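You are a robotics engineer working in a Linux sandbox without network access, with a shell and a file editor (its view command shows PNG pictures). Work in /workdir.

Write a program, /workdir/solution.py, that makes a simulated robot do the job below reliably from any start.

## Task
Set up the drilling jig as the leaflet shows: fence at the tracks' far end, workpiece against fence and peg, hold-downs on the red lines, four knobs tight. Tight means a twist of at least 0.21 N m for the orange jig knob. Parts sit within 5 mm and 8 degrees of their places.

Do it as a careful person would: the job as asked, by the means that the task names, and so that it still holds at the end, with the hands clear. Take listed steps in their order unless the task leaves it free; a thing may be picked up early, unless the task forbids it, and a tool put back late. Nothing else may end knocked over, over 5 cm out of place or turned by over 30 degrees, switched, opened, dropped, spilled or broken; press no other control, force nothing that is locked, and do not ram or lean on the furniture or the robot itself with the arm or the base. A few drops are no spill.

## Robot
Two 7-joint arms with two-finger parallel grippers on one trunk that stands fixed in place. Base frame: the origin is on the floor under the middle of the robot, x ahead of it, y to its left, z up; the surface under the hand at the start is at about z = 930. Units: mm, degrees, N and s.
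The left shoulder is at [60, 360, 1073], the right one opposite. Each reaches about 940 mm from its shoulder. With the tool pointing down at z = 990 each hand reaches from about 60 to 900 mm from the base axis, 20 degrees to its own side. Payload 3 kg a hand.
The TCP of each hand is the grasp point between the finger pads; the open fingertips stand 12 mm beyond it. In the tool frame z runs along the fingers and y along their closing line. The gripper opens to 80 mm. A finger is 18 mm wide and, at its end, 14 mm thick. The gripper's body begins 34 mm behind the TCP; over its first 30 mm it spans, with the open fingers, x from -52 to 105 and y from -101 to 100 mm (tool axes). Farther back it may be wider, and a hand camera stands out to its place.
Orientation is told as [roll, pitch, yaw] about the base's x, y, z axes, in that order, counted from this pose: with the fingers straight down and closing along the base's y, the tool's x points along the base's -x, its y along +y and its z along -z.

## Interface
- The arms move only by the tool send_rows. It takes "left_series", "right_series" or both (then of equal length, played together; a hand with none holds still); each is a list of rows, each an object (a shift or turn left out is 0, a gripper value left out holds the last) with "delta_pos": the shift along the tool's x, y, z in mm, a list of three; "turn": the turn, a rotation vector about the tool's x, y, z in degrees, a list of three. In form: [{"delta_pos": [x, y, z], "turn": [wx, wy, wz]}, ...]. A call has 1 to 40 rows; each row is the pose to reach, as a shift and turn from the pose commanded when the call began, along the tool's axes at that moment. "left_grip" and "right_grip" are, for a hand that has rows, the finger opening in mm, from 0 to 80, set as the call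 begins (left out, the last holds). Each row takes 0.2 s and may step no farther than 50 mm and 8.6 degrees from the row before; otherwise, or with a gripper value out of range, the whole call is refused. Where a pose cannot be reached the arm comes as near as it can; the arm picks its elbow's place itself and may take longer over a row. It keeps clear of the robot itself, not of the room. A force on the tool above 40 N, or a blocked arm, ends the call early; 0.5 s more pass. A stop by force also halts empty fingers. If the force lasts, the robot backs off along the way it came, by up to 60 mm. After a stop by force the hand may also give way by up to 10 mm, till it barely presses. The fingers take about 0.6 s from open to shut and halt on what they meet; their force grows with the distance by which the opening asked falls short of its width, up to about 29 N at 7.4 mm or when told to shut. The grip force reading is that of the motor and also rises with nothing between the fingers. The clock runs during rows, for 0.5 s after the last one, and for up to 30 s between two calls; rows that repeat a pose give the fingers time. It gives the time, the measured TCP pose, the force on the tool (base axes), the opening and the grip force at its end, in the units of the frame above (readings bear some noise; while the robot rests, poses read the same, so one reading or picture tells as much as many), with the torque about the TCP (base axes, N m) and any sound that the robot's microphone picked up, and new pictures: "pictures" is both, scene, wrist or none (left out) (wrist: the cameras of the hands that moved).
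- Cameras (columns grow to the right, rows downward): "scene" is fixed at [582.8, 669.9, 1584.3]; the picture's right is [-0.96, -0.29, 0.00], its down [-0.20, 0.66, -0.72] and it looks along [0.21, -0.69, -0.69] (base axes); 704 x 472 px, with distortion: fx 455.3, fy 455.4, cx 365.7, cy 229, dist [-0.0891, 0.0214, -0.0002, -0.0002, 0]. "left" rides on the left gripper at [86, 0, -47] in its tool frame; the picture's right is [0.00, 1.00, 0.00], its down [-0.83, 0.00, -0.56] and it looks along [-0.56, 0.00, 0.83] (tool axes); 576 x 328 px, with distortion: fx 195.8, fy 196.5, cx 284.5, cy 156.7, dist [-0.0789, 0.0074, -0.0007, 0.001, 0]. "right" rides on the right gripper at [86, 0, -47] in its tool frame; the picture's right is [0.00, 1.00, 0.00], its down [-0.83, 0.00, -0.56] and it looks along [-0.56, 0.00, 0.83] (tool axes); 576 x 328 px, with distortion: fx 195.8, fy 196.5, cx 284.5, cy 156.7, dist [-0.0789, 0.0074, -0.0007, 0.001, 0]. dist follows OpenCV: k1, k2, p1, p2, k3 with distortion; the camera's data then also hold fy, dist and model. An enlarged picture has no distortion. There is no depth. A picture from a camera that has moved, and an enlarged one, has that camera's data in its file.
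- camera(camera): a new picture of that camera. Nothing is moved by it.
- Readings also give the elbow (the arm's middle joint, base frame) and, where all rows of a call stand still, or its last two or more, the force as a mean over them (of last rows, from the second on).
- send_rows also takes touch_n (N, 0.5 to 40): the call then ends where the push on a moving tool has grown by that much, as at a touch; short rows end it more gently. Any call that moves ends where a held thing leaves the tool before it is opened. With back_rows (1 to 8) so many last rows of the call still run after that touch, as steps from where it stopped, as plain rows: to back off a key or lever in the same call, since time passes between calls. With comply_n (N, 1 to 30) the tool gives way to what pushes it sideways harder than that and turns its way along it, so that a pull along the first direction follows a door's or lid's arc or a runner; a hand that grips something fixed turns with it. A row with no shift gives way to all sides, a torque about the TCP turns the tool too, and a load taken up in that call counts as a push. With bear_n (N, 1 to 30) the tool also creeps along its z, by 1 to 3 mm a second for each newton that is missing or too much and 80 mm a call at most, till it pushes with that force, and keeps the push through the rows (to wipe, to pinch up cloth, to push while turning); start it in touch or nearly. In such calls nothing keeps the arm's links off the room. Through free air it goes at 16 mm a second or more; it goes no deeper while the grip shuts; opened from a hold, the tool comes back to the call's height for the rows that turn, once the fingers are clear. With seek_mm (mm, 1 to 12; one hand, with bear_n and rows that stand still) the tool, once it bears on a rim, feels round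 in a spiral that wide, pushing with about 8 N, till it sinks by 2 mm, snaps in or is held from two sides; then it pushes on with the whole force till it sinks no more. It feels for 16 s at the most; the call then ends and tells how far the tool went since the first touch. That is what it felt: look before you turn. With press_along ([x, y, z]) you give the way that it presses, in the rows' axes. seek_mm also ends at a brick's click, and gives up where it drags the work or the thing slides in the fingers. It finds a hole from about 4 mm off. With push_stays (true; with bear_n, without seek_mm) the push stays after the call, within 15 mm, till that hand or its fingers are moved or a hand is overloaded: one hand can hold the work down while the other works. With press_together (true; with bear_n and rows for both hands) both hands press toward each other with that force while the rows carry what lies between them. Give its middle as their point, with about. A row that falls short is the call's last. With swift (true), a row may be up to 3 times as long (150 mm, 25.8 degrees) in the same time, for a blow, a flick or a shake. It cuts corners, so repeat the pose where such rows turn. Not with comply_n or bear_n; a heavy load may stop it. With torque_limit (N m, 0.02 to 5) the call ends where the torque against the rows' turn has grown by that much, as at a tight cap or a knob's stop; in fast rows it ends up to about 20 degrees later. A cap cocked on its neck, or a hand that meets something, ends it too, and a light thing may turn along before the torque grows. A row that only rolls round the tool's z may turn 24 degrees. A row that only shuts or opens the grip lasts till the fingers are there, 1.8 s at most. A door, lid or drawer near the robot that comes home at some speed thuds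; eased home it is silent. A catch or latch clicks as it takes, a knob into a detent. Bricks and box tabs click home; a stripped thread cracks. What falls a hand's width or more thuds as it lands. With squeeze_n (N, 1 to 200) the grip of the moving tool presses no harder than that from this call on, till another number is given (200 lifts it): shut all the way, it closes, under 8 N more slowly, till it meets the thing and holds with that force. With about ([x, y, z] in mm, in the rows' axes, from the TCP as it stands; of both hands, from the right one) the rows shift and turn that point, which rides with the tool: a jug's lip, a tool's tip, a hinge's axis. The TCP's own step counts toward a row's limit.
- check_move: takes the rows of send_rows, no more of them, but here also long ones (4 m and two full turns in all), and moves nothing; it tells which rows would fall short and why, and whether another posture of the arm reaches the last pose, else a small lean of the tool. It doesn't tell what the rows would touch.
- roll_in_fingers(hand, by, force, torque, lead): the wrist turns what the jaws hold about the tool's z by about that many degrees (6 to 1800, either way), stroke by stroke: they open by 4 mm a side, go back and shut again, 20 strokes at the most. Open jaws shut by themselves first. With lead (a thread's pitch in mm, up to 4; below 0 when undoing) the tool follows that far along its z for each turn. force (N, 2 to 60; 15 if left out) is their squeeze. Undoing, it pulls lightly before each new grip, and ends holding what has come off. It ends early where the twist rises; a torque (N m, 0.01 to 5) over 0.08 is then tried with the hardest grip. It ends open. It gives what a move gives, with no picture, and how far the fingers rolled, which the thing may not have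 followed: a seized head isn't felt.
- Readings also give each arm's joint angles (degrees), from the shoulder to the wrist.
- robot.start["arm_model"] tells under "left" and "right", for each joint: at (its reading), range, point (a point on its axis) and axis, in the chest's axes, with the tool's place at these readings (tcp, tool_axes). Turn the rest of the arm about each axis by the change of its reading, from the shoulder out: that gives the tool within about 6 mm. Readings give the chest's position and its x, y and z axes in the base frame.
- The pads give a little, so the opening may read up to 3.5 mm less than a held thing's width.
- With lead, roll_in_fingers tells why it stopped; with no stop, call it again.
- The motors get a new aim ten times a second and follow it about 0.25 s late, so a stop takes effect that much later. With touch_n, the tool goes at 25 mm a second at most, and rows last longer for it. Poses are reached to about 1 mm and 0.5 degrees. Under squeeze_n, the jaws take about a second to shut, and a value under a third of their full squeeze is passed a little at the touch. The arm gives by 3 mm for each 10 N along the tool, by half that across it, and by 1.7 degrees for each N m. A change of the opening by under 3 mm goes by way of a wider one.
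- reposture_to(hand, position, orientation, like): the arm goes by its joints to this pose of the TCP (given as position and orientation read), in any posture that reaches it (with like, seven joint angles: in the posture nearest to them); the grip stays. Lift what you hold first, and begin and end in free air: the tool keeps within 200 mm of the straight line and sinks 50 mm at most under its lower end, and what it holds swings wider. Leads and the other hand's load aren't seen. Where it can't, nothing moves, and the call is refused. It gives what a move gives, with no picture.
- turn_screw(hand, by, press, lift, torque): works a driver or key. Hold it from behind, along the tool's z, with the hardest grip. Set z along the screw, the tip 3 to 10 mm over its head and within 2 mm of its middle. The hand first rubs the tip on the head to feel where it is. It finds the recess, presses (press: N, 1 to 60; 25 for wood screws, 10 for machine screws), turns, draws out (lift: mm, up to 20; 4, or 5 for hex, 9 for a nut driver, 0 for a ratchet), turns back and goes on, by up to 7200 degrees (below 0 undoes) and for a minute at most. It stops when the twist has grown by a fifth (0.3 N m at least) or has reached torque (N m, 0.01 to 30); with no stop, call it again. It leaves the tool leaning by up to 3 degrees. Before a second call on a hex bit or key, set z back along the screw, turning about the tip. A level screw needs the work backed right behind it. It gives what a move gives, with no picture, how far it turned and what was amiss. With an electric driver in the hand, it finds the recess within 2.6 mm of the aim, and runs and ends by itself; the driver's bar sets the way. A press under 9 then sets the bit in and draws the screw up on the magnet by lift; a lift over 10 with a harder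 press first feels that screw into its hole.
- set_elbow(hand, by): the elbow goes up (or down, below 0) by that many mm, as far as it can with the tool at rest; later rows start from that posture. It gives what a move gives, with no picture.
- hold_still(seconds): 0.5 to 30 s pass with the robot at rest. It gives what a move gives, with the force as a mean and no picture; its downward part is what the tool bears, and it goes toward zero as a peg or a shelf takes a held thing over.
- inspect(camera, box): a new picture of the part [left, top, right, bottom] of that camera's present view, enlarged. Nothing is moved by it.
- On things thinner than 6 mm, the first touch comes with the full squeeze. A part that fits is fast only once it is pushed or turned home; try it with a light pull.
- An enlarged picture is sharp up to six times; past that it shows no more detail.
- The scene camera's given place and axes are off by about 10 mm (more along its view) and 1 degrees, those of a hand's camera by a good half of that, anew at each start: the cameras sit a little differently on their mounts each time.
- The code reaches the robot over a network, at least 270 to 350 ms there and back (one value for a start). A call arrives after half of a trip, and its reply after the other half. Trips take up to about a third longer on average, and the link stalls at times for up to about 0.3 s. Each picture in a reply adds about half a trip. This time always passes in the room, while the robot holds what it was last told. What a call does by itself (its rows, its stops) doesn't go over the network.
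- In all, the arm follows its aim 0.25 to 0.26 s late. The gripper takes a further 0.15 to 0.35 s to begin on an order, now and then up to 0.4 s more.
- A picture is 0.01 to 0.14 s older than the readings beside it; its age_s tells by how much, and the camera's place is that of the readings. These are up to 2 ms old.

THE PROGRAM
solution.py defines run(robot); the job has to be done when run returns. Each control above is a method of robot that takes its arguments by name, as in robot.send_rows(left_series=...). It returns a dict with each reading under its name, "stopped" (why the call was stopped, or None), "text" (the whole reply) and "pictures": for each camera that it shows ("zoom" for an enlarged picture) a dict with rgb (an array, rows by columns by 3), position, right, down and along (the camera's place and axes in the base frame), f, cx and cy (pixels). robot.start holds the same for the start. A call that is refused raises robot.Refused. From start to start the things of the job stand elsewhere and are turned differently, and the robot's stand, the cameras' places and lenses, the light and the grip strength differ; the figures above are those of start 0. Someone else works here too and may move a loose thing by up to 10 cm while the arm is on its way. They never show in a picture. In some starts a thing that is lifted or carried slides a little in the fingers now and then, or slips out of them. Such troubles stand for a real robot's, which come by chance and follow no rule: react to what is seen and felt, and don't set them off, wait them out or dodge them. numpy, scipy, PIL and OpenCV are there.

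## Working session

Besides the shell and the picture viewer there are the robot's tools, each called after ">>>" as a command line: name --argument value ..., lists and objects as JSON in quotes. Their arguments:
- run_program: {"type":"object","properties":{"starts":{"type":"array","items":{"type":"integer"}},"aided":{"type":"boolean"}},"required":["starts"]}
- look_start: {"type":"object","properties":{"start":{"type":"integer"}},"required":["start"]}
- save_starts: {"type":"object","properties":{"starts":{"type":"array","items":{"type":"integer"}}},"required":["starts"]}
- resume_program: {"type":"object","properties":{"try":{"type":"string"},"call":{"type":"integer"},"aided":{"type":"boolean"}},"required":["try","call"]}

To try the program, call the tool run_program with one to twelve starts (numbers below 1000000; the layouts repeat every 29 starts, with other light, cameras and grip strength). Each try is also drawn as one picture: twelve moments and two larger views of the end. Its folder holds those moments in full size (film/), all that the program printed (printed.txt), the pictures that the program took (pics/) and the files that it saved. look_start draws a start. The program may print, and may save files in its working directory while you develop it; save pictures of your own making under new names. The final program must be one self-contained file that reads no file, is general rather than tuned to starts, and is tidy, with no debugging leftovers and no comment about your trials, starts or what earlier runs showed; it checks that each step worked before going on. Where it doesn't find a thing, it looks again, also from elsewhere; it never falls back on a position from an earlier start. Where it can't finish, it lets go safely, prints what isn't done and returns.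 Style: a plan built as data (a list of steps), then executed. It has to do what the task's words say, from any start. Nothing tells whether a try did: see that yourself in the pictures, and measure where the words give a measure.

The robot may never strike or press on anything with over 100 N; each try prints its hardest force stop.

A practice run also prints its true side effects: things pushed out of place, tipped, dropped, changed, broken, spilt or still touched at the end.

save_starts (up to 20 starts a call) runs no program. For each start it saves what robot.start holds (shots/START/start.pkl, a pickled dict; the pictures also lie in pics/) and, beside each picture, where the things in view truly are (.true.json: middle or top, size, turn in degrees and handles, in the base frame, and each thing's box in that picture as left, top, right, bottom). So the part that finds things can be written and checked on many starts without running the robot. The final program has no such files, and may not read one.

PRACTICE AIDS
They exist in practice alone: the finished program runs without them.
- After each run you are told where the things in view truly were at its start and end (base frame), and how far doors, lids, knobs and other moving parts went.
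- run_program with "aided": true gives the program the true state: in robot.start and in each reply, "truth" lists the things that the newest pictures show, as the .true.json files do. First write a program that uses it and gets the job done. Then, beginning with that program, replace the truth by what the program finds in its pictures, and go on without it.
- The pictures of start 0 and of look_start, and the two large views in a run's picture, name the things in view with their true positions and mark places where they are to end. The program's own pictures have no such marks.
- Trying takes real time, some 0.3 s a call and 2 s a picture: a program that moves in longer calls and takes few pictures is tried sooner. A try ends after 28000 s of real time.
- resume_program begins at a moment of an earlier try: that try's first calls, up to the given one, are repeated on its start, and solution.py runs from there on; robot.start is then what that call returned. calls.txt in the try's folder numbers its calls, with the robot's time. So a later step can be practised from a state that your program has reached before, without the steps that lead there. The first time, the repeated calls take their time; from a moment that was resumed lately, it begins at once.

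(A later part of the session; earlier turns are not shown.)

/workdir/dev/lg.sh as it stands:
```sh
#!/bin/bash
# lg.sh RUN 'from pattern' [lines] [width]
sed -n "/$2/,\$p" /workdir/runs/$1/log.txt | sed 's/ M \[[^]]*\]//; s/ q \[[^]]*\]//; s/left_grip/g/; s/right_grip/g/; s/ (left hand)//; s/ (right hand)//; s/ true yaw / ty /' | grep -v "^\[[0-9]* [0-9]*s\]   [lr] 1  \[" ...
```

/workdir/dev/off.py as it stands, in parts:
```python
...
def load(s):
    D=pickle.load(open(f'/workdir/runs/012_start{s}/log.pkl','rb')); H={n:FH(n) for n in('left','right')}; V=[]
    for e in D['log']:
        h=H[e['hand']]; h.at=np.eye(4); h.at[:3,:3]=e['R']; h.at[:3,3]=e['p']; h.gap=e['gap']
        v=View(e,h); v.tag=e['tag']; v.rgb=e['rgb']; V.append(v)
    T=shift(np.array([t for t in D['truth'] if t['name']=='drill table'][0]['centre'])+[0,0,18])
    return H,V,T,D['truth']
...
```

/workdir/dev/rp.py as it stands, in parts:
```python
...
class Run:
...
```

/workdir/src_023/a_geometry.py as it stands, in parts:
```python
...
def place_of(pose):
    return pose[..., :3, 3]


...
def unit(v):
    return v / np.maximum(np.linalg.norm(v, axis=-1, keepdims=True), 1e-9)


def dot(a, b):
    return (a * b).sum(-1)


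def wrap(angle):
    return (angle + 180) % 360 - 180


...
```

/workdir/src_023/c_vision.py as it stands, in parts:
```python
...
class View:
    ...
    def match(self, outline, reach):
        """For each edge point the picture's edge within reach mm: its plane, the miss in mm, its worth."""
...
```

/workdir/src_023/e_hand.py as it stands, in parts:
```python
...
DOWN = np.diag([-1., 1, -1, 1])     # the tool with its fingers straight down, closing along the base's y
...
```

```bash
cd /workdir; cat > dev/tx.py <<'E'
import sys,pickle
f=open(f'/workdir/runs/{sys.argv[1]}/replies.pkl','rb'); C=[]
while True:
    try: C.append(pickle.load(f))
    except EOFError: break
n0=C[0][2].get('n0',0)
for n in sys.argv[2:]:
    nm,k,r=C[int(n)-n0]
    print(n,nm,{a:(b if 'series' not in a else (len(b),[round(v) for v in b[-1]['delta_pos']+b[-1]['turn']])) for a,b in k.items()}); print('   ',(r if isinstance(r,str) else r['text'][:520]).replace('\n',' | '))
E
python3 dev/tx.py 023_start78 332 333 339 340; python3 dev/tx.py 023_start73 402 403; echo; dev/lg.sh 023_start64 '^\[48[0-9] ' 30 230
```

```text
332 check_move {'left_series': (30, [-92, -749, 117, -25, -3, 193])}
    left hand would fall short: row 28, 29, 30 (row 28: the arm would meet the other arm; short by 6.0 mm and 2.0 degrees; no clear posture reaches the last pose from here; it does with the tool turned by [-14.0, 4.0, -4.0] degrees about the base axes)
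333 send_rows {'left_series': (1, [0, 0, 0, 0, 0, 0])}
    clock: 645.7 | left_position: [400.6, 421.3, 1119.7] | left_orientation: [-0.1, 0.1, -0.2] | left_force: [0.2, 0.8, 0.0] | left_mean force: [0.16, -0.16, -0.14] | left_moment: [0.01, -0.03, 0.01] | left_finger_gap: 79.5 | left_grip_force: 0.1 | left_joint angles: [1.9, -39.0, -10.2, 147.0, -6.6, 71.9, -4.2] | left_elbow: [-74.0, 379.4, 1373.1] | right_position: [401.1, -419.9, 1117.5] | right_orientation: [0.2, -0.2, 0.2] | right_force: [0.0, -0.3, -0.2] | right_mean force: [0.11, -0.47, 0.22] | right_moment: [-0.03, -0.02, -0.02] | right_finge
339 check_move {'left_series': (17, [-424, 160, -47, -12, 0, 43])}
    left hand would fall short: row 16, 17 (row 16: the arm would meet the other arm; short by 26.0 mm and 3.0 degrees; no clear posture reaches the last pose from here; it does with the tool turned by [-14.0, 4.0, -4.0] degrees about the base axes)
340 send_rows {'left_series': (5, [14, -18, -94, 0, 0, 0])}
    clock: 660.2 | left_position: [757.6, 31.0, 1161.0] | left_orientation: [0.2, 14.9, -150.1] | left_force: [0.7, -0.6, -1.1] | left_moment: [0.0, 0.01, 0.02] | left_finger_gap: 79.5 | left_grip_force: 0.0 | left_joint angles: [26.7, 42.5, 3.7, 45.1, -15.2, 84.7, -120.5] | left_elbow: [301.0, 232.9, 1251.8] | right_position: [401.2, -420.0, 1117.4] | right_orientation: [0.2, -0.2, 0.2] | right_force: [0.8, -0.4, -0.8] | right_moment: [0.01, -0.02, 0.01] | right_finger_gap: 79.5 | right_grip_force: 0.0 | right_joint angles: [-16.6, -38.7, 5.5, 147
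402 check_move {'left_series': (18, [-517, -28, -72, -20, 0, 76])}
    left hand would fall short: row 17, 18 (row 17: the arm would meet the other arm; short by 14.0 mm and 2.0 degrees; no clear posture reaches the last pose from here; it does with the tool turned by [-13.0, -7.0, -3.0] degrees about the base axes)
403 send_rows {'left_series': (5, [23, -17, -92, 0, 0, 0])}
    clock: 853.1 | left_position: [769.0, 119.9, 1158.5] | left_orientation: [0.0, 15.3, -120.1] | left_force: [-0.6, -0.7, 0.6] | left_moment: [0.02, 0.01, 0.05] | left_finger_gap: 79.9 | left_grip_force: 0.1 | left_joint angles: [19.1, 42.0, 7.8, 45.2, -20.4, 91.5, -96.0] | left_elbow: [315.1, 259.1, 1252.5] | right_position: [400.2, -419.4, 1122.1] | right_orientation: [0.2, 0.2, 0.1] | right_force: [0.0, -0.3, 0.0] | right_moment: [-0.03, 0.0, 0.01] | right_finger_gap: 42.7 | right_grip_force: 0.1 | right_joint angles: [-18.3, -38.8, 7.0, 146.8

[480 972s]   l 2  [649.8, 42.4, 997.3] [1.1, -1.2, -29.6] F [-1.0, 0.0, -0.2] g 6.3  
[483 976s]   l 8 {'touch_n': 2.5} [648.8, 42.6, 994.6] [0.7, -0.9, -29.6] F [0.1, 0.3, -0.3] g 6.3 stopped in row 7: TOUCH 
[483 976s] lower left 0.6
[484 978s]   l 1 {'g': 19.3} [648.8, 42.5, 994.5] [0.7, -0.9, -29.6] F [-0.9, -1.1, 0.2] g 19.5  
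[484 978s] released
[486 986s]   l 2  [649.1, 41.8, 1028.4] [0.7, -1.0, -29.6] F [0.3, 0.3, -0.3] g 19.5  
[487 992s]   l 23 {'g': 80.0} [626.9, 43.0, 1047.5] [-0.1, 14.9, 179.9] F [-0.5, 1.2, 0.3] g 79.9  
[488 992s] locate bolt [488] 0.69 [647.3  42.  986.4] yaw -32.0 tilt 101.0 ERR [0.3 0.  0.4] ty 58.0 tilt 101
[488 992s] relocate True bolt 0.69 [647.3  42.  986.4] yaw -32.0 tilt 101.0 ERR [0.3 0.  0.4] ty 58.0 tilt 101
[489 992s] PICK bolt left cost 35.1 lean 51>50 final False tcp [-9.73  0.   24.63]
[491 1005s]   l 10 {'g': 19.8} [645.1, 42.4, 1025.5] [-0.4, 51.2, 147.3] F [0.6, 0.7, 0.1] g 19.8  
[492 1005s] confirm bolt [647.3  41.9 986.4] yaw -31.5 tilt 101.0 ERR [ 0.3 -0.1  0.4] ty 58.0 tilt 101
[493 1008s]   l 8 {'touch_n': 5} [645.3, 43.0, 995.6] [-0.4, 51.1, 147.8] F [0.2, 0.2, -0.4] g 19.8  
[494 1009s]   l 1 {'g': 0.0} [645.4, 43.1, 995.6] [-0.4, 51.1, 147.9] F [0.2, -0.1, 1.2] g 6.2  
[495 1011s]   l 5 {'touch_n': 9} [644.7, 42.7, 1001.3] [-0.4, 51.1, 147.9] F [-0.7, 0.9, -1.0] g 6.2  
[495 1011s] load before bolt [646.6  41.6 992.1] yaw -30.5 tilt 101.0 ERR [ 0.6 -0.4  0.1] ty 58.0 tilt 101
[496 1011s] load bolt slid [-0.02 -0.02  0.14 -0.05 -0.13  0.27] [646.5  41.6 992.1] yaw -31.9 tilt 100.9 ERR [ 0.5 -0.4  0.1] ty 58.0 tilt 101
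[497 1015s]   l 23 {'touch_n': 8} [636.7, 43.5, 1005.1] [-49.0, -6.9, 52.8] F [-0.3, 0.1, 0.3] g 6.2 stopped in row 15: TOUCH 
[497 1015s] TROUBLE something is in the way of the bolt
[498 1017s]   l 4 {'touch_n': 9} [636.1, 43.6, 1011.6] [-49.0, -7.0, 52.7] F [0.3, 0.4, 0.1] g 6.2  
[499 1017s]   check left hand would fall short: row 7, 8, 9, 10, 11, 12, 13, 14, 15, 16, 17, 18, 19, 20, 21, 22, 23, 24, 25, 26, 27, 28, 29, 30, 31, 32, 33, 34, 35, 36, 37, 38, 39 (row 7: joint 6, 7 at its end (1 is at t
[500 1020s]   l 7  [635.9, 42.1, 1146.1] [-49.1, -7.2, 52.5] F [-0.2, -0.1, -1.1] g 6.3  
[500 1020s] REFUSED reposture_to it found no way there; nothing moved
[502 1022s]   l 5 {'touch_n': 9} [636.5, 42.6, 1151.5] [-49.1, -7.2, 52.5] F [0.7, 0.2, 0.2] g 6.3  
[503 1022s]   check left hand would fall short: row 15, 16, 17, 18, 19, 20, 21, 22, 23, 24, 25, 26, 27, 28, 29, 30, 31, 32, 33, 34, 35, 36, 37, 38 (row 15: joint 5, 7 at its end (1 is at the shoulder); short by 4.0 mm an
[504 1023s] REFUSED reposture_to it found no way there; nothing moved
[506 1025s]   l 4 {'touch_n': 9} [635.5, 43.0, 1157.7] [-49.1, -7.2, 52.5] F [-0.4, 0.2, -0.7] g 6.0  
[507 1025s]   check left hand would fall short: row 15, 16, 17, 18, 19, 20, 21, 22, 23, 24, 25, 26, 27, 28, 29, 30, 31, 32, 33, 34, 35, 36, 37, 38 (row 15: joint 5, 7 at its end (1 is at the shoulder); short by 4.0 mm an
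[508 1027s] REFUSED reposture_to it found no way there; nothing moved
[510 1029s]   l 5 {'touch_n': 9} [635.1, 42.3, 1163.8] [-49.1, -7.2, 52.5] F [0.0, -0.3, -0.2] g 6.0  
```

```bash
cd /workdir; sed -n '/STEP 11/,$p' runs/023_start74/log.txt | sed 's/ M \[[^]]*\]//' | cut -c1-250 | sed -n 8,45p; python3 dev/tx.py 023_start74 607 608
```

```text
[588 1166s] relocate True bolt 0.75 [666.7 510.4 938.5] yaw -87.1 tilt 101.0 ERR [ 0.7 -0.6  0.5] true yaw 3.0 tilt 101
[589 1166s] PICK bolt left cost 36.1 lean 51>50 final False tcp [-9.73  0.   24.63]
[591 1177s]   l 20 {'left_grip': 19.8} [665.4, 513.5, 978.3] [-0.3, 51.1, 93.0] F [0.3, 0.3, -0.7] g 20.2 q [-28, 31, 2, 93, 45, 84, 50]  
[592 1177s] confirm bolt [666.6 510.2 938.5] yaw -86.9 tilt 101.0 ERR [ 0.6 -0.8  0.5] true yaw 3.0 tilt 101
[593 1180s]   l 8 {'touch_n': 5} [665.3, 512.0, 949.3] [-0.2, 51.1, 93.0] F [0.6, 0.5, -0.7] g 20.2 q [-28, 33, 2, 94, 45, 82, 48]  
[594 1181s]   l 1  [666.9, 512.9, 947.8] [-0.2, 51.0, 93.1] F [0.5, -0.6, 0.4] g 20.2 q [-28, 34, 2, 93, 45, 82, 48]  
[595 1182s]   l 1 {'left_grip': 0.0} [666.8, 512.9, 947.8] [-0.2, 51.0, 93.1] F [0.9, -0.4, -0.1] g 6.0 q [-28, 34, 2, 93, 45, 82, 48]  
[596 1184s]   l 5 {'touch_n': 9} [666.8, 512.9, 953.7] [-0.2, 51.0, 93.1] F [0.5, 0.3, -1.3] g 6.0 q [-28, 33, 2, 93, 45, 82, 48]  
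[598 1192s]   l 33  [676.6, 94.0, 1014.0] [0.0, -49.8, -29.8] F [0.3, 0.5, 0.4] g 6.0 q [10, 20, 22, 109, 112, -7, -116]  
[598 1192s] load before bolt [ 685.    89.2 1013.1] yaw -29.8 tilt 0.2 ERR [-0.   0.2  0.1] true yaw -120.0 tilt 0
[599 1192s] load bolt slid [ 0.02 -0.53 -0.04 -0.08 -0.07 -2.75] [ 684.7   88.8 1013.1] yaw -32.6 tilt 0.2 ERR [-0.3 -0.2  0.1] true yaw -120.0 tilt 0
[600 1194s]   l 2 {'touch_n': 8} [676.6, 93.3, 1006.6] [-0.1, -49.9, -27.1] F [-0.2, 0.3, 0.5] g 6.0 q [21, 21, 10, 106, 123, -6, -123]  
[601 1195s]   l 1  [676.3, 93.0, 1007.3] [-0.2, -49.8, -26.6] F [0.4, -0.4, 0.2] g 6.0 q [22, 21, 9, 106, 124, -6, -124]  
[602 1196s]   l 1  [678.1, 93.8, 1007.2] [0.5, -50.1, -27.1] F [0.2, -0.8, 0.6] g 5.9 q [24, 21, 7, 106, 125, -6, -125]  
[603 1197s]   l 1  [678.3, 94.0, 1006.2] [0.1, -49.9, -27.1] F [0.6, 1.1, -0.3] g 5.9 q [22, 21, 10, 106, 123, -6, -123]  
[604 1199s]   l 8 {'touch_n': 2.5} [677.3, 93.2, 1003.2] [0.1, -49.9, -27.1] F [-0.4, -1.1, 1.1] g 5.9 q [24, 21, 8, 106, 124, -6, -124] stopped in row 6 (left hand): TOUCH 
[604 1199s] lower left 1.0
[605 1201s]   l 1 {'left_grip': 18.9} [677.3, 93.3, 1003.2] [0.1, -49.9, -27.1] F [-0.6, 0.4, 0.0] g 19.1 q [24, 21, 8, 106, 124, -6, -124]  
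[605 1201s] released
[607 1203s]   l 3  [677.5, 93.8, 1054.1] [0.4, -49.7, -27.1] F [0.4, -0.5, -0.7] g 19.1 q [-9, 24, 47, 104, 112, -19, -122]  
[608 1206s]   l 14 {'left_grip': 80.0} [678.6, 86.8, 1055.1] [12.3, -37.9, -43.3] F [-0.2, 0.8, 0.2] g 80.1 q [14, 29, 15, 81, 164, -33, -184]  
[608 1206s] TROUBLE the left hand did not get there: out of reach
[609 1206s]   check left hand would fall short: row 3, 4, 5, 6, 7, 8, 9, 10, 11, 12, 13, 14, 15, 16 (row 3: joint 5, 6 at its end (1 is at the shoulder); short by 11.0 mm and 2.0 degrees; another posture of the arm reach
[610 1208s]   l 6  [677.6, 87.6, 1062.4] [12.9, -38.0, -43.5] F [0.3, -0.2, 0.5] g 80.1 q [14, 28, 16, 81, 164, -33, -183]  
[610 1208s] TROUBLE the left hand did not get there: out of reach
[611 1208s]   check left hand would fall short: row 3, 4, 5, 6, 7, 8, 9, 10, 11, 12, 13, 14, 15, 16 (row 3: joint 5, 6 at its end (1 is at the shoulder); short by 10.0 mm and 2.0 degrees; another posture of the arm reach
[612 1209s]   l 5  [676.8, 88.5, 1070.2] [13.1, -38.9, -43.7] F [0.5, -0.5, -0.1] g 80.1 q [14, 27, 16, 81, 164, -32, -183]  
[612 1209s] TROUBLE the left hand did not get there: out of reach
[613 1209s]   check left hand would fall short: row 3, 4, 5, 6, 7, 8, 9, 10, 11, 12, 13, 14, 15, 16 (row 3: joint 5, 6 at its end (1 is at the shoulder); short by 10.0 mm and 2.0 degrees; another posture of the arm reach
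[614 1210s]   l 5  [676.0, 88.3, 1077.3] [12.9, -39.4, -43.6] F [0.7, 0.1, 0.4] g 80.1 q [13, 26, 17, 81, 164, -33, -183]  
[614 1210s] TROUBLE the left hand did not get there: out of reach
[615 1210s]   check left hand would fall short: row 3, 4, 5, 6, 7, 8, 9, 10, 11, 12, 13, 14, 15, 16 (row 3: joint 5, 6 at its end (1 is at the shoulder); short by 10.0 mm and 2.0 degrees; another posture of the arm reach
[616 1212s]   l 4  [674.1, 89.5, 1084.7] [13.3, -40.0, -43.8] F [-0.1, 0.0, -0.4] g 80.1 q [13, 25, 17, 82, 164, -32, -183]  
[616 1212s] TROUBLE the left hand did not get there: out of reach
[617 1212s]   check left hand would fall short: row 3, 4, 5, 6, 7, 8, 9, 10, 11, 12, 13, 14, 15, 16 (row 3: joint 5, 6 at its end (1 is at the shoulder); short by 10.0 mm and 2.0 degrees; another posture of the arm reach
[618 1213s]   l 4  [674.3, 89.8, 1092.8] [13.7, -40.6, -44.1] F [0.4, 0.3, -0.9] g 80.1 q [12, 25, 17, 82, 164, -32, -183]  
[618 1213s] TROUBLE the left hand did not get there: out of reach
[619 1213s]   check left hand would fall short: row 3, 4, 5, 6, 7, 8, 9, 10, 11, 12, 13, 14, 15, 16 (row 3: joint 5, 6 at its end (1 is at the shoulder); short by 10.0 mm and 2.0 degrees; another posture of the arm reach
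607 send_rows {'left_series': (3, [-40, 0, -33, 0, 0, 0])}
    clock: 1203.2 | left_position: [677.5, 93.8, 1054.1] | left_orientation: [0.4, -49.7, -27.1] | left_force: [0.4, -0.5, -0.7] | left_moment: [-0.04, -0.02, 0.0] | left_finger_gap: 19.1 | left_grip_force: 0.2 | left_joint angles: [-9.4, 23.6, 47.2, 103.7, 112.4, -19.0, -121.8] | left_elbow: [244.2, 332.4, 1336.0] | right_position: [400.7, -420.3, 1120.3] | right_orientation: [0.1, 0.1, 0.2] | right_force: [0.2, -0.2, -0.2] | right_moment: [0.0, -0.01, -0.01] | right_finger_gap: 80.1 | right_grip_force: 0.1 | right_joint angles: [-23.4, -39.3, 11.
608 send_rows {'left_series': (14, [-25, -25, 7, 20, 58, 63]), 'left_grip': 80.0}
    clock: 1206.1 | left_position: [678.6, 86.8, 1055.1] | left_orientation: [12.3, -37.9, -43.3] | left_force: [-0.2, 0.8, 0.2] | left_moment: [0.02, 0.0, 0.0] | left_finger_gap: 80.1 | left_grip_force: 0.1 | left_joint angles: [14.4, 28.6, 15.3, 80.7, 164.5, -32.6, -183.6] | left_elbow: [267.4, 283.2, 1311.8] | left hand out of reach, approached as far as the arm can: row 4 (row 4: joint 5, 6 at its end (1 is at the shoulder); short by 3.0 mm and 6.0 degrees) | right_position: [400.5, -420.6, 1120.3] | right_orientation: [0.0, 0.1, 0.1] | r
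```

```bash
cd /workdir; dev/lg.sh 023_start85 'STEP 6' 75 200 | grep -v "^\[[0-9]* [0-9]*s\]   [lr] [0-9]* {'g': 80" | head -60
```

```text
[253 489s] === STEP 6 fence
[257 497s] refit 257 [722.3 -13.  959.9] yaw 7.5 tilt 0.0 ERR [ 0.3 -0.  -0.1] ty -82.0 tilt 0
[257 497s] measure True bolt 256 0.75 [792.8  96.2 991.3] yaw -116.7 tilt 0.0 ERR [-0.2 -0.8 -0.7] ty -82.0 tilt 0 rel [ 84.23  99.04 -10.61]
[261 503s] refit 261 [722.5 -13.5 959.9] yaw 7.6 tilt 0.0 ERR [ 0.5 -0.5 -0.1] ty -82.0 tilt 0
[261 503s] measure True bolt 260 0.85 [ 819.7 -101.   991.3] yaw 6.8 tilt 0.0 ERR [-0.3 -0.  -0.7] ty 97.0 tilt 0 rel [ 84.76 -99.6  -10.61]
[264 513s] locate fence [264] 0.51 [800.7 177.2 958. ] yaw 90.0 tilt 0.0 ERR [-35.3   0.2   0. ] ty 0.0 tilt 0
[264 513s] locate fence [264, 55] 0.31 [800.9 177.2 958. ] yaw 90.0 tilt 0.0 ERR [-35.1   0.2   0. ] ty 0.0 tilt 0
[266 513s] relocate True fence 0.51 [800.7 177.4 958. ] yaw 89.9 tilt 0.0 ERR [-35.3   0.4   0. ] ty 0.0 tilt 0
[267 513s] PICK fence left cost 24.0 lean 10>10 final False tcp [  0.   -49.48  24.95]
[269 521s]   l 7 {'g': 62.0} [851.5, 176.3, 995.0] [0.0, -9.8, -0.1] F [0.4, 0.3, 0.4] g 62.2  
[270 521s] confirm fence [800.4 177.4 958. ] yaw 89.9 tilt 0.0 ERR [-35.6   0.4   0. ] ty 0.0 tilt 0
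[271 524s]   l 8 {'touch_n': 5} [850.3, 177.4, 966.0] [0.0, -9.9, -0.1] F [-0.5, 0.6, 0.3] g 62.2  
[273 527s]   l 1 {'g': 0.0} [849.4, 177.1, 966.6] [-0.4, -9.9, 0.0] F [-0.9, 0.7, -0.7] g 50.0  
[274 529s]   l 5 {'touch_n': 9} [849.6, 177.4, 970.7] [-0.5, -10.0, 0.0] F [-0.7, 0.2, -1.9] g 50.0  
[276 532s]   l 17  [804.8, 114.0, 1052.4] [0.1, -8.2, -21.3] F [-0.6, 1.1, -1.1] g 0.0 stopped in row 9: the held thing left the tool 
[276 532s] TROUBLE the fence slipped out of the fingers
[280 539s] locate fence [280] 0.48 [834.3 176.3 957.9] yaw 86.2 tilt 0.0 ERR [ -0.7  -3.7 -12.1] ty -4.0 tilt 41
[284 545s] refit 284 [722.4 -13.3 959.9] yaw 7.6 tilt 0.0 ERR [ 0.4 -0.3 -0.1] ty -82.0 tilt 0
[284 545s] measure True bolt 283 0.71 [792.6  96.5 991.3] yaw -116.9 tilt 0.0 ERR [-1.4 -0.5 -0.7] ty -82.0 tilt 0 rel [ 84.1   99.59 -10.61]
[288 550s] refit 288 [722.4 -13.1 959.9] yaw 7.5 tilt 0.0 ERR [ 0.4 -0.1 -0.1] ty -82.0 tilt 0
[288 550s] measure True bolt 287 0.82 [ 819.5 -100.7  991.3] yaw 7.7 tilt 0.0 ERR [-0.5  0.3 -0.7] ty 97.0 tilt 0 rel [ 84.74 -99.56 -10.61]
[291 556s] locate fence [291] 0.36 [833.8 175.  957.9] yaw 86.3 tilt 0.0 ERR [ -1.2  -5.  -12.1] ty -4.0 tilt 41
[293 556s] locate fence [293] 0.42 [848.6 175.3 983.6] yaw 86.4 tilt 11.6 ERR [13.6 -4.7 13.6] ty -4.0 tilt 41
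[293 556s] relocate False fence 0.45 [834.3 176.3 957.9] yaw 86.2 tilt 0.0 ERR [ -0.7  -3.7 -12.1] ty -4.0 tilt 41
[293 556s] TROUBLE the fence is no longer where it lay
[295 568s]   l 28  [399.1, 418.8, 1120.1] [0.2, -0.2, 0.3] F [0.3, -0.3, 0.0] g 80.1  
[296 569s]    set_elbow left [399.3, 419.0, 1119.9] [-63.8, 295.7, 1366.7] [-22, -40, 10, 148, 7, 72, -16] None
[298 571s]   r 4  [399.8, -419.2, 1117.0] [0.3, -0.2, 0.3] F [0.2, -0.4, -0.3] g 80.1  
[300 574s]    reposture_to left [399.8, 419.7, 1120.3] [-71.0, 331.1, 1373.7] [-11, -39, 1, 147, 1, 71, -10] None
[302 576s]    reposture_to right [400.0, -419.2, 1120.1] [-71.8, -335.2, 1370.9] [-12, -39, 1, 147, 1, 72, -10] None
[305 581s] table [722.1 -12.8 959.9] yaw 7.7 tilt 0.0 ERR [ 0.1  0.2 -0.1] ty -82.0 tilt 0
[309 588s] refit 309 [722.4 -13.  959.9] yaw 7.5 tilt 0.0 ERR [ 0.4  0.  -0.1] ty -82.0 tilt 0
[309 588s] measure True bolt 308 0.78 [793.1  96.1 991.3] yaw -98.0 tilt 0.0 ERR [-0.9 -0.9 -0.7] ty -82.0 tilt 0 rel [ 84.34  98.92 -10.6 ]
[313 595s] refit 313 [722.7 -13.5 959.9] yaw 7.6 tilt 0.0 ERR [ 0.7 -0.5 -0.1] ty -82.0 tilt 0
[313 595s] measure True bolt 312 0.86 [ 819.8 -101.   991.3] yaw 8.1 tilt 0.0 ERR [-0.2  0.  -0.7] ty 97.0 tilt 0 rel [ 84.73 -99.51 -10.61]
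[316 600s] locate fence [316] 0.19 [802.6 181.4 957.9] yaw 88.4 tilt 0.0 ERR [-32.4   1.4 -12.1] ty -4.0 tilt 41
[318 600s] locate fence [318] 0.41 [833.  177.7 986.7] yaw 86.4 tilt 8.6 ERR [-2.  -2.3 16.7] ty -4.0 tilt 41
[318 600s] relocate False fence 0.35 [848.6 175.3 983.6] yaw 86.4 tilt 11.6 ERR [13.6 -4.7 13.6] ty -4.0 tilt 41
[318 600s] TROUBLE the fence is no longer where it lay
[321 609s]    set_elbow left [744.2, 281.9, 1126.5] [207.4, 393.1, 1359.6] [-37, 16, 49, 103, -27, 44, -149] None
[323 609s] locate fence [323] 0.51 [832.8 175.6 957.9] yaw 86.3 tilt 0.0 ERR [ -2.2  -4.4 -12.1] ty -4.0 tilt 41
[326 616s]    set_elbow left [777.7, 90.4, 1076.4] [293.1, 289.8, 1289.1] [11, 34, 15, 73, -18, 61, -142] None
[328 616s] refit 328 [722.3 -13.8 959.9] yaw 7.7 tilt 0.0 ERR [ 0.3 -0.8 -0.1] ty -82.0 tilt 0
[328 616s] measure True bolt 327 0.73 [792.9  96.3 991.3] yaw -98.0 tilt 0.0 ERR [-1.1 -0.7 -0.7] ty -82.0 tilt 0 rel [ 84.62  99.72 -10.6 ]
[332 622s] refit 332 [722.4 -13.6 959.9] yaw 7.7 tilt 0.0 ERR [ 0.4 -0.6 -0.1] ty -82.0 tilt 0
[332 622s] measure True bolt 331 0.85 [ 819.7 -100.8  991.3] yaw 37.9 tilt 0.0 ERR [-0.3  0.2 -0.7] ty 97.0 tilt 0 rel [ 84.75 -99.43 -10.61]
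[335 628s] locate fence [335] 0.41 [828.1 183.3 957.9] yaw 86.5 tilt 0.0 ERR [ -6.9   3.3 -12.1] ty -4.0 tilt 41
[337 628s] locate fence [337] 0.48 [848.6 175.3 983. ] yaw 86.4 tilt 12.9 ERR [13.6 -4.7 13. ] ty -4.0 tilt 41
[337 628s] relocate False fence 0.48 [832.8 175.6 957.9] yaw 86.3 tilt 0.0 ERR [ -2.2  -4.4 -12.1] ty -4.0 tilt 41
[337 628s] TROUBLE the fence is no longer where it lay
[339 640s]   l 28  [400.0, 421.8, 1120.1] [0.3, -0.2, -0.1] F [1.0, 0.0, -0.3] g 80.1  
[341 642s]   r 4  [400.2, -421.2, 1119.8] [0.0, 0.0, -0.1] F [-0.5, -0.8, -0.2] g 80.1  
[343 644s]    reposture_to left [400.5, 420.4, 1119.8] [-69.8, 328.9, 1371.1] [-12, -39, 2, 147, 1, 71, -11] None
[345 647s]    reposture_to right [400.0, -420.2, 1119.7] [-70.6, -333.9, 1371.6] [-11, -39, 1, 147, 1, 71, -11] None
[348 651s] table [717.9 -14.2 959.9] yaw 7.7 tilt 0.0 ERR [-4.1 -1.2 -0.1] ty -82.0 tilt 0
[352 659s] refit 352 [722.4 -12.9 959.9] yaw 7.5 tilt 0.0 ERR [ 0.4  0.1 -0.1] ty -82.0 tilt 0
[352 659s] measure True bolt 351 0.75 [793.1  96.2 991.3] yaw -97.4 tilt 0.0 ERR [-0.9 -0.8 -0.7] ty -82.0 tilt 0 rel [ 84.35  98.83 -10.6 ]
```

```bash
cd /workdir; dev/lg.sh 023_start80 'STEP 16' 150 200 | grep -v "^\[[0-9]* [0-9]*s\]   [lr] [0-9]* {'g': 80" | head -50
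```

```text
[845 1687s] === STEP 16 left clamp knob
[847 1692s]   r 21  [399.5, -420.0, 1121.9] [-0.2, -0.1, 0.2] F [0.6, 0.3, 0.6] g 42.5  
[848 1694s]    set_elbow right [399.5, -420.5, 1122.8] [-65.1, -295.3, 1367.4] [-22, -40, 10, 147, 6, 72, -16] None
[852 1698s] refit 852 [757.2  87.9 960. ] yaw 0.8 tilt 0.0 ERR [ 0.2 -0.1  0. ] ty -89.0 tilt 0
[852 1698s] measure True bolt 851 0.90 [775.9 188.1 991.5] yaw 45.0 tilt 0.0 ERR [ 0.9 -0.9 -0.5] ty 91.0 tilt 0 rel [ 20.15  99.96 -10.5 ]
[854 1711s]   l 17  [395.0, 416.7, 1121.9] [0.3, 0.3, 0.0] F [-0.3, 0.0, 0.6] g 79.8  
[857 1717s] locate knob [857] 0.35 [ 817.7 -195.   957.2] yaw 87.2 tilt 90.0 ERR [-0.3 -2.   1.2] ty 169.0 tilt 56
[859 1717s] locate knob [859] 0.40 [ 817.7 -194.1  957.2] yaw -17.3 tilt 90.0 ERR [-0.3 -1.1  1.2] ty 169.0 tilt 56
[859 1717s] relocate False knob 0.48 [ 817.1 -193.5  958.3] yaw -109.8 tilt 104.2 ERR [-0.9 -0.5  2.3] ty 169.0 tilt 56
[859 1717s] TROUBLE the knob is no longer where it lay
[863 1724s] locate knob [863] 0.37 [ 815.4 -191.4  952.6] yaw 26.8 tilt 180.0 ERR [-2.6  1.6 -3.4] ty 169.0 tilt 56
[867 1728s] locate knob [867] 0.45 [ 818.8 -190.5  952.6] yaw 49.4 tilt 0.0 ERR [ 0.8  2.5 -3.4] ty 169.0 tilt 56
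[869 1737s]   r 28  [401.8, -419.7, 1118.4] [0.3, 0.1, -0.2] F [0.6, 0.2, -0.8] g 79.6  
[870 1738s]    set_elbow right [401.7, -419.9, 1118.2] [-59.6, -282.5, 1368.2] [-26, -39, 13, 147, 9, 72, -18] None
[874 1744s] refit 874 [757.3  88.  960. ] yaw 0.8 tilt 0.0 ERR [ 0.3 -0.   0. ] ty -89.0 tilt 0
[874 1744s] measure True bolt 873 0.91 [775.9 188.4 991.5] yaw 46.2 tilt 0.0 ERR [ 0.9 -0.6 -0.5] ty 91.0 tilt 0 rel [ 19.93 100.11 -10.5 ]
[876 1756s]   l 17  [396.1, 414.3, 1125.5] [0.3, 0.3, 0.0] F [0.0, -0.3, 0.8] g 79.8  
[879 1761s] locate knob [879] 0.44 [ 817.6 -193.8  957.2] yaw -74.1 tilt 90.0 ERR [-0.4 -0.8  1.2] ty 169.0 tilt 56
[879 1761s] locate knob [879, 867] 0.32 [ 817.7 -193.8  957.2] yaw -98.8 tilt 90.0 ERR [-0.3 -0.8  1.2] ty 169.0 tilt 56
[879 1761s] relocate True knob 0.44 [ 817.6 -193.8  957.2] yaw -74.1 tilt 90.0 ERR [-0.4 -0.8  1.2] ty 169.0 tilt 56
[880 1761s] PICK knob right cost 42.1 lean 0>0 final False tcp [-3.   0.  12.5]
[882 1774s]   r 6 {'g': 46.7} [817.0, -192.9, 990.4] [0.1, 0.2, 97.1] F [-0.5, 0.1, 0.6] g 46.6  
[883 1774s] confirm knob [ 817.7 -193.7  957.2] yaw -58.7 tilt 90.0 ERR [-0.3 -0.7  1.2] ty 169.0 tilt 56
[884 1777s]   r 8 {'touch_n': 5} [816.2, -193.1, 959.5] [0.1, 0.2, 97.2] F [0.2, -1.2, -0.4] g 46.6  
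[887 1781s]   r 1 {'g': 0.0} [817.4, -192.7, 960.6] [0.1, 0.2, 97.2] F [-0.4, -0.7, -0.1] g 34.1  
[888 1783s]   r 4 {'touch_n': 9} [818.8, -191.9, 966.4] [0.1, 0.2, 97.2] F [0.0, -0.5, 0.2] g 34.1  
[890 1787s]   r 16  [683.3, 85.4, 1007.8] [-0.2, 0.3, -179.1] F [-0.6, 0.5, -0.1] g 34.1  
[890 1787s] load before knob [ 684.3   85.4 1004.4] yaw 64.3 tilt 90.1 ERR [0.3 0.4 1.4] ty -107.0 tilt 56
[891 1787s] load knob slid [-0.  0.  0. -0.  0. -0.] [ 684.3   85.4 1004.4] yaw 64.3 tilt 90.1 ERR [0.3 0.4 1.4] ty -107.0 tilt 56
[892 1790s]   r 3 {'touch_n': 8} [683.0, 86.5, 1000.1] [-0.3, 0.3, -179.2] F [-0.5, 0.6, -1.0] g 34.1  
[895 1794s]   r 8 {'touch_n': 2.5} [682.0, 87.4, 996.6] [0.2, 0.0, -179.2] F [0.3, 0.1, 0.2] g 34.1 stopped in row 8: TOUCH 
[895 1794s] lower left -0.1
[896 1796s]   r 1 {'g': 47.1} [682.0, 87.4, 996.6] [0.2, 0.0, -179.2] F [0.0, 0.0, 0.6] g 47.8  
[896 1796s] released
[898 1809s]   r 30  [402.9, -420.4, 1121.5] [-0.2, -0.2, 0.3] F [-0.6, -0.2, 0.1] g 47.8  
[899 1810s]    set_elbow right [403.0, -421.5, 1121.0] [-49.7, -256.6, 1363.3] [-33, -41, 19, 146, 13, 73, -22] None
[902 1817s] locate knob [902] 0.34 [684.6  87.4 993.5] yaw -153.6 tilt 90.0 ERR [1.6 0.4 1.5] ty -107.0 tilt 56
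[904 1817s] locate knob [904] 0.31 [685.6  87.5 993.5] yaw 177.3 tilt 90.0 ERR [2.6 0.5 1.5] ty -107.0 tilt 56
[904 1817s] relocate False knob 0.44 [683.   87.4 993.2] yaw -134.1 tilt 89.8 ERR [-0.   0.4  1.2] ty -107.0 tilt 56
[904 1817s] TROUBLE the knob is no longer where it lay
[906 1826s]   l 27  [395.9, 414.7, 1124.4] [0.4, 0.1, 0.2] F [0.9, 0.1, 0.2] g 79.8  
[908 1828s]   r 4  [399.6, -419.3, 1119.3] [0.1, 0.2, -0.2] F [0.1, -1.0, 0.4] g 47.8  
[909 1830s]    set_elbow right [399.2, -419.6, 1119.4] [-61.9, -291.3, 1370.7] [-23, -39, 11, 147, 7, 72, -16] None
[911 1832s]    reposture_to left [399.4, 420.1, 1119.7] [-68.7, 338.3, 1370.1] [-10, -39, 0, 147, 0, 71, -10] None
[912 1834s]   r 3  [398.2, -420.2, 1173.3] [0.1, 0.0, -0.2] F [-0.3, -0.3, 0.5] g 47.8  
[913 1835s]    reposture_to right [400.3, -420.1, 1175.2] [-71.8, -336.2, 1370.7] [-10, -39, 0, 140, 0, 80, -10] None
[915 1838s]   r 5  [399.0, -418.0, 1121.2] [0.1, 0.0, 0.3] F [-0.1, -0.5, -0.1] g 47.8  
[918 1841s] table [756.9  87.9 960. ] yaw 0.2 tilt 0.0 ERR [-0.1 -0.1  0. ] ty -89.0 tilt 0
[922 1849s] locate knob [922] 0.47 [680.1  87.9 989. ] yaw -0.0 tilt 0.0 ERR [-2.9  0.9 -3. ] ty -107.0 tilt 56
[926 1854s] refit 926 [757.6  88.7 960. ] yaw 0.7 tilt 0.0 ERR [0.6 0.7 0. ] ty -89.0 tilt 0
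```

```bash
cd /workdir; cat > dev/ls.py <<'E'
import re,glob,sys,numpy as np,collections
D=collections.defaultdict(list)
for f in sorted(sum((glob.glob(f'/workdir/runs/{a}*/log.txt') for a in sys.argv[1:]),[])):
    for l in open(f):
        m=re.match(r'\[(\d+) \d+s\] locate (\w+) \[(\d+)\] ([-\d.]+) \[(.*?)\] yaw (\S+) tilt (\S+) ERR \[(.*?)\] true yaw (\S+) tilt (\S+)',l)
        if m:
            e=np.linalg.norm(np.array(m[8].split(),float)); t=float(m[7]); tt=float(m[10])
            dt=min(abs(t-tt),abs(180-t-tt) if m[2] in('peg','fence','work') else 999)
            D[m[2]].append((float(m[4]),e,dt,f.split('/')[-2],m[3],t,tt))
for k,v in D.items():
    good=np.array([x[0] for x in v if x[1]<4.5 and x[2]<14]); bad=[x for x in v if not(x[1]<4.5 and x[2]<14)]
    print(k,len(good),'good pct 1,5,25,50',np.percentile(good,[1,5,25,50]).round(2),'bad',len(bad),'bad>.42:',sum(x[0]>.42 for x in bad))
    print('   ',[(x[3][1:3]+'_'+x[3][9:],x[4],x[0],round(x[1]),round(x[5]),round(x[6])) for x in sorted(bad,reverse=True) if x[0]>.42][:14])
E
python3 dev/ls.py 022 023
```

```text
fence 65 good pct 1,5,25,50 [0.59 0.61 0.67 0.71] bad 44 bad>.42: 7
    [('23_85', '264', 0.51, 35, 0, 0), ('23_85', '323', 0.51, 13, 0, 41), ('23_85', '395', 0.5, 13, 0, 41), ('23_85', '412', 0.5, 13, 0, 41), ('23_85', '337', 0.48, 19, 13, 41), ('23_85', '366', 0.48, 15, 0, 41), ('23_85', '280', 0.48, 13, 0, 41)]
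work 38 good pct 1,5,25,50 [0.49 0.51 0.57 0.64] bad 12 bad>.42: 0
    []
hold 102 good pct 1,5,25,50 [0.48 0.55 0.66 0.73] bad 5 bad>.42: 5
    [('22_49', '51', 0.69, 28, 36, 16), ('23_78', '64', 0.58, 25, 35, 16), ('22_45', '50', 0.57, 16, 34, 16), ('23_78', '71', 0.5, 22, 15, 16), ('22_45', '57', 0.47, 15, 26, 16)]
bolt 196 good pct 1,5,25,50 [0.54 0.63 0.69 0.72] bad 50 bad>.42: 6
    [('22_45', '47', 0.61, 22, 4, 0), ('23_83', '66', 0.57, 217, 98, 0), ('23_85', '70', 0.47, 293, 101, 0), ('23_77', '68', 0.46, 456, 101, 0), ('23_83', '65', 0.45, 218, 101, 0), ('23_72', '68', 0.44, 375, 98, 0)]
knob 191 good pct 1,5,25,50 [0.56 0.64 0.78 0.84] bad 46 bad>.42: 9
    [('23_80', '760', 0.48, 3, 104, 56), ('23_80', '1148', 0.48, 2, 97, 56), ('23_80', '922', 0.47, 4, 0, 56), ('23_80', '979', 0.47, 3, 97, 56), ('23_80', '1007', 0.46, 4, 0, 56), ('23_80', '867', 0.45, 4, 0, 56), ('23_80', '1091', 0.45, 4, 0, 56), ('23_80', '1063', 0.44, 3, 95, 56), ('23_80', '879', 0.44, 1, 90, 56)]
peg 56 good pct 1,5,25,50 [0.51 0.55 0.63 0.7 ] bad 5 bad>.42: 2
    [('22_30', '74', 0.67, 5, 2, 0), ('22_37', '65', 0.45, 21, 90, 0)]
```

```bash
cd /workdir/dev; python3 rp.py 023_start85 2 264 280 291 323
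```

```text
(no output)
```

View /workdir/pics/a.png

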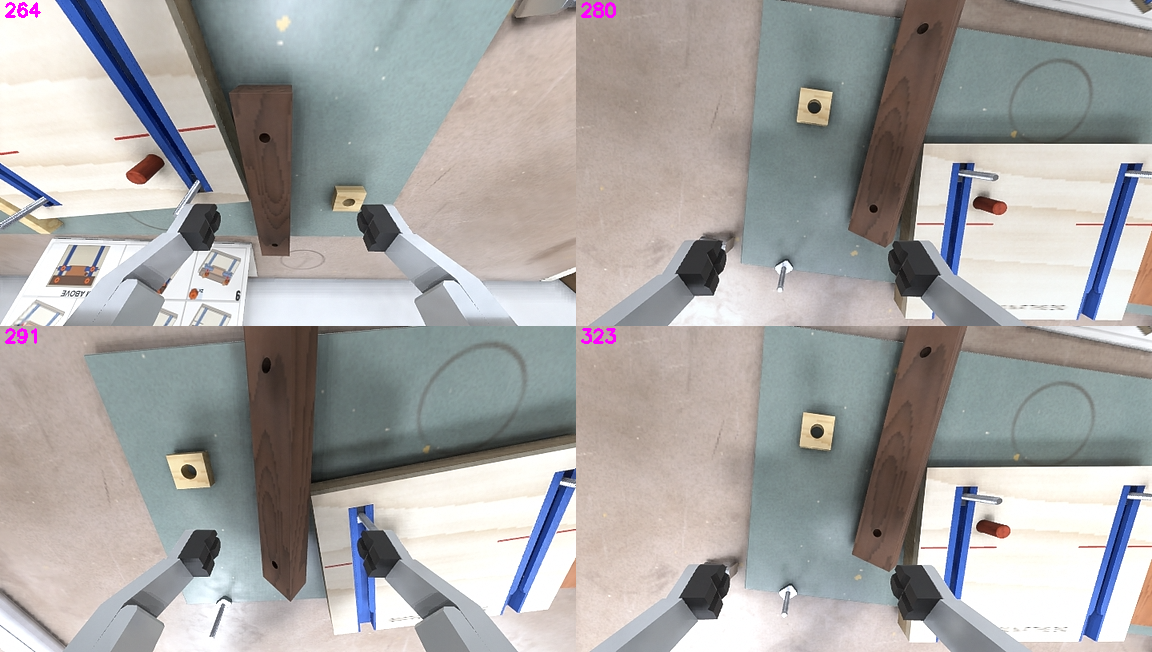

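```bash
cd /workdir/dev; cat > k1.py <<'E'
from rp import *
r=Run('023_start78'); m=r.start['arm_model']
for k in m: print(k, m[k] if k not in('left','right') else '')
for h in('left','right'):
    print({k:v for k,v in m[h].items() if k!='joints'} if isinstance(m[h],dict) else m[h])
    for j in m[h].get('joints',[]): print(j)
for a in ('023_start59','023_start64','023_start85'): 
    s=Run(a).start; print(s['chest position'] if 'chest position' in s else [k for k in s], s['arm_model']['left']['joints'][1]['point'])
E
python3 k1.py
```

```text
left 
right 
{'at': [13.91, 2.71, 5.34, 96.89, -0.26, 80.4, 19.28], 'range': [[-164.0, 164.0], [-99.0, 99.0], [-164.0, 164.0], [6.0, 174.0], [-164.0, 164.0], [-33.0, 179.0], [-209.0, 119.0]], 'point': [[60.0, 360.0, 0.0], [60.0, 360.0, 0.0], [74.5, 356.4, 315.6], [152.3, 329.2, 311.8], [522.8, 200.0, 329.1], [522.8, 200.0, 329.1], [605.9, 171.0, 222.1]], 'axis': [[0.0, 0.0, -1.0], [0.2404, 0.9707, 0.0], [-0.0459, 0.0114, -0.9989], [0.3295, 0.9441, -0.0044], [-0.9307, 0.3256, 0.1667], [0.3302, 0.9439, 0.0], [0.0, 0.0, 1.0]], 'slides': [False, False, False, False, False, False, False], 'tcp': [605.9, 171.0, 122.1], 'tool_axes': [[-1.0, 0.0, 0.0], [0.0, 1.0, 0.0], [0.0, 0.0, -1.0]]}
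{'at': [6.18, -26.31, 6.18, 124.08, 2.77, 82.11, 11.35], 'range': [[-164.0, 164.0], [-99.0, 99.0], [-164.0, 164.0], [6.0, 174.0], [-164.0, 164.0], [-33.0, 179.0], [-209.0, 119.0]], 'point': [[60.0, -360.0, 0.0], [60.0, -360.0, 0.0], [-79.3, -375.1, 283.3], [-7.1, -358.3, 319.6], [376.1, -277.4, 348.5], [376.1, -277.4, 348.5], [462.4, -260.1, 241.6]], 'axis': [[0.0, 0.0, 1.0], [-0.1076, 0.9942, 0.0], [-0.4407, -0.0477, 0.8964], [-0.203, 0.978, -0.0478], [0.9712, 0.1948, -0.1372], [-0.1967, 0.9805, 0.0001], [0.0001, 0.0001, -1.0]], 'slides': [False, False, False, False, False, False, False], 'tcp': [462.4, -260.1, 141.6], 'tool_axes': [[-1.0, 0.0001, -0.0001], [0.0001, 1.0, 0.0001], [0.0001, 0.0001, -1.0]]}Traceback (most recent call last):
  File "/workdir/dev/k1.py", line 8, in <module>
    s=Run(a).start; print(s['chest position'] if 'chest position' in s else [k for k in s], s['arm_model']['left']['joints'][1]['point'])
                                                                                            ~~~~~~~~~~~~~~~~~~~~~~^^^^^^^^^^
KeyError: 'joints'
```

```bash
cd /workdir/dev; cat > k2.py <<'E'
import sys,glob,pickle,numpy as np,re
from rp import *
rows=[]
for f in glob.glob('/workdir/runs/023*/log.txt')+glob.glob('/workdir/runs/022*/log.txt'):
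    for l in open(f):
        m=re.match(r'\[\d+ \d+s\]   ([lr]) \d+ .*?\[([-\d., ]+)\] \[([-\d., ]+)\] F .* q \[(.*?)\]',l)
        if m: rows.append([1 if m[1]=='l' else -1]+[float(v) for k in(2,3,4) for v in m[k].split(',')])
rows=np.array(rows); print(rows.shape)
T=np.tile(np.eye(4),(len(rows),1,1)); T[:,:3,:3]=Rotation.from_euler('xyz',rows[:,4:7],degrees=True).as_matrix(); T[:,:3,3]=rows[:,1:4]; T=T@DOWN
side=rows[:,0]; S=np.c_[0*side+60,360*side,0*side+1073]; Q=rows[:,7:]
np.savez('/tmp/k2.npz',T=T,side=side,Q=Q)
def posture(tools,n):
    axis=tools[...,:3,2]; arm=wrist=place_of(tools)-207*axis-S
    for _ in range(n):
        reach=np.linalg.norm(wrist,axis=-1,keepdims=True); line=wrist/reach; aside=unit(np.cross(Z,line)); under=np.cross(aside,line)
        dip=np.arccos(np.clip((reach**2+393**2-327**2)/(2*393*reach),-1,1))+np.radians(12.1)
        forearm=np.cos(dip)*line+np.sin(dip)*under
        out=unit(forearm-dot(forearm,axis)[...,None]*axis); wrist=arm-88*out
    bend=np.degrees(np.arccos(np.clip(dot(forearm,axis),-1,1)))
    roll=np.degrees(np.arctan2(dot(axis,aside),dot(axis,np.cross(aside,forearm))))
    spin=np.degrees(np.arctan2(-dot(out,tools[...,:3,1]),-dot(out,tools[...,:3,0])))
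    return wrist,roll,bend,wrap(spin+45*side)
for n in (2,3,6):
    w,ro,be,sp=posture(T,n); print('n',n)
    for lo,hi in((-40,15),(15,25),(25,35),(35,50),(50,120),(120,180)):
        k=(Q[:,5]>=lo)&(Q[:,5]<hi)
        if k.any(): print(lo,hi,k.sum(),'q5',np.percentile((abs(ro)-abs(Q[:,4]))[k],[2,50,98]).round(),'q6',np.percentile((be-Q[:,5])[k],[2,50,98]).round(),'q7',np.percentile(wrap(side*sp-45-Q[:,6])[k],[1,10,50,90,99]).round())
print('q5 range',np.percentile(abs(Q[:,4]),[50,90,99,100]),'q1',Q[:,0].min(),Q[:,0].max(),'q3',Q[:,2].min(),Q[:,2].max(),'q2',Q[:,1].min(),Q[:,1].max(),'q4',Q[:,3].min(),Q[:,3].max(),'q6',Q[:,5].min(),Q[:,5].max())
E
python3 k2.py
```

```text
(10698, 14)
n 2
-40 15 169 q5 [-163.  -17.  138.] q6 [-1.  8. 42.] q7 [-178. -161.   -9.  131.  171.]
15 25 178 q5 [-30.   2.  25.] q6 [-6.  0. 10.] q7 [-34. -13.  -1.  12.  60.]
25 35 207 q5 [-29.  -2.  11.] q6 [-12.  -0.   5.] q7 [-17.  -9.  -1.   3.   8.]
35 50 1174 q5 [-29.  -3.  17.] q6 [-5. -0.  2.] q7 [-25.  -9.  -0.   7.  15.]
50 120 8968 q5 [-32.  -6.  15.] q6 [-7. -1.  1.] q7 [-17. -10.  -3.   7.  17.]
120 180 2 q5 [-32. -29. -26.] q6 [-15. -12.  -8.] q7 [-32. -30. -20. -11.  -9.]
n 3
-40 15 169 q5 [-163.    7.  149.] q6 [-1. 17. 45.] q7 [-175. -152.   -2.  141.  169.]
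15 25 178 q5 [-30.   3.  23.] q6 [-5.  0. 10.] q7 [-30. -12.   0.   9.  58.]
25 35 207 q5 [-29.  -1.  11.] q6 [-12.  -0.   5.] q7 [-18.  -8.  -1.   3.   8.]
35 50 1174 q5 [-29.  -3.  16.] q6 [-5. -0.  2.] q7 [-24.  -9.  -0.   7.  15.]
50 120 8968 q5 [-32.  -6.  15.] q6 [-7. -1.  2.] q7 [-17. -10.  -3.   7.  17.]
120 180 2 q5 [-31. -28. -26.] q6 [-15. -11.  -8.] q7 [-31. -29. -21. -12. -10.]
n 6
-40 15 169 q5 [-163.  -12.  116.] q6 [-1. 11. 42.] q7 [-178. -122.   -5.  143.  172.]
15 25 178 q5 [-30.   2.  23.] q6 [-6.  0. 10.] q7 [-32. -12.  -0.  10.  60.]
25 35 207 q5 [-29.  -1.  11.] q6 [-12.  -0.   5.] q7 [-18.  -9.  -1.   3.   8.]
35 50 1174 q5 [-29.  -3.  16.] q6 [-5. -0.  2.] q7 [-24.  -9.  -0.   7.  15.]
50 120 8968 q5 [-32.  -6.  15.] q6 [-7. -1.  2.] q7 [-17. -10.  -3.   7.  17.]
120 180 2 q5 [-31. -28. -26.] q6 [-15. -11.  -8.] q7 [-31. -29. -21. -12. -10.]
q5 range [ 11.  31. 102. 164.] q1 -153.0 163.0 q3 -128.0 165.0 q2 -72.0 64.0 q4 39.0 159.0 q6 -33.0 121.0
```

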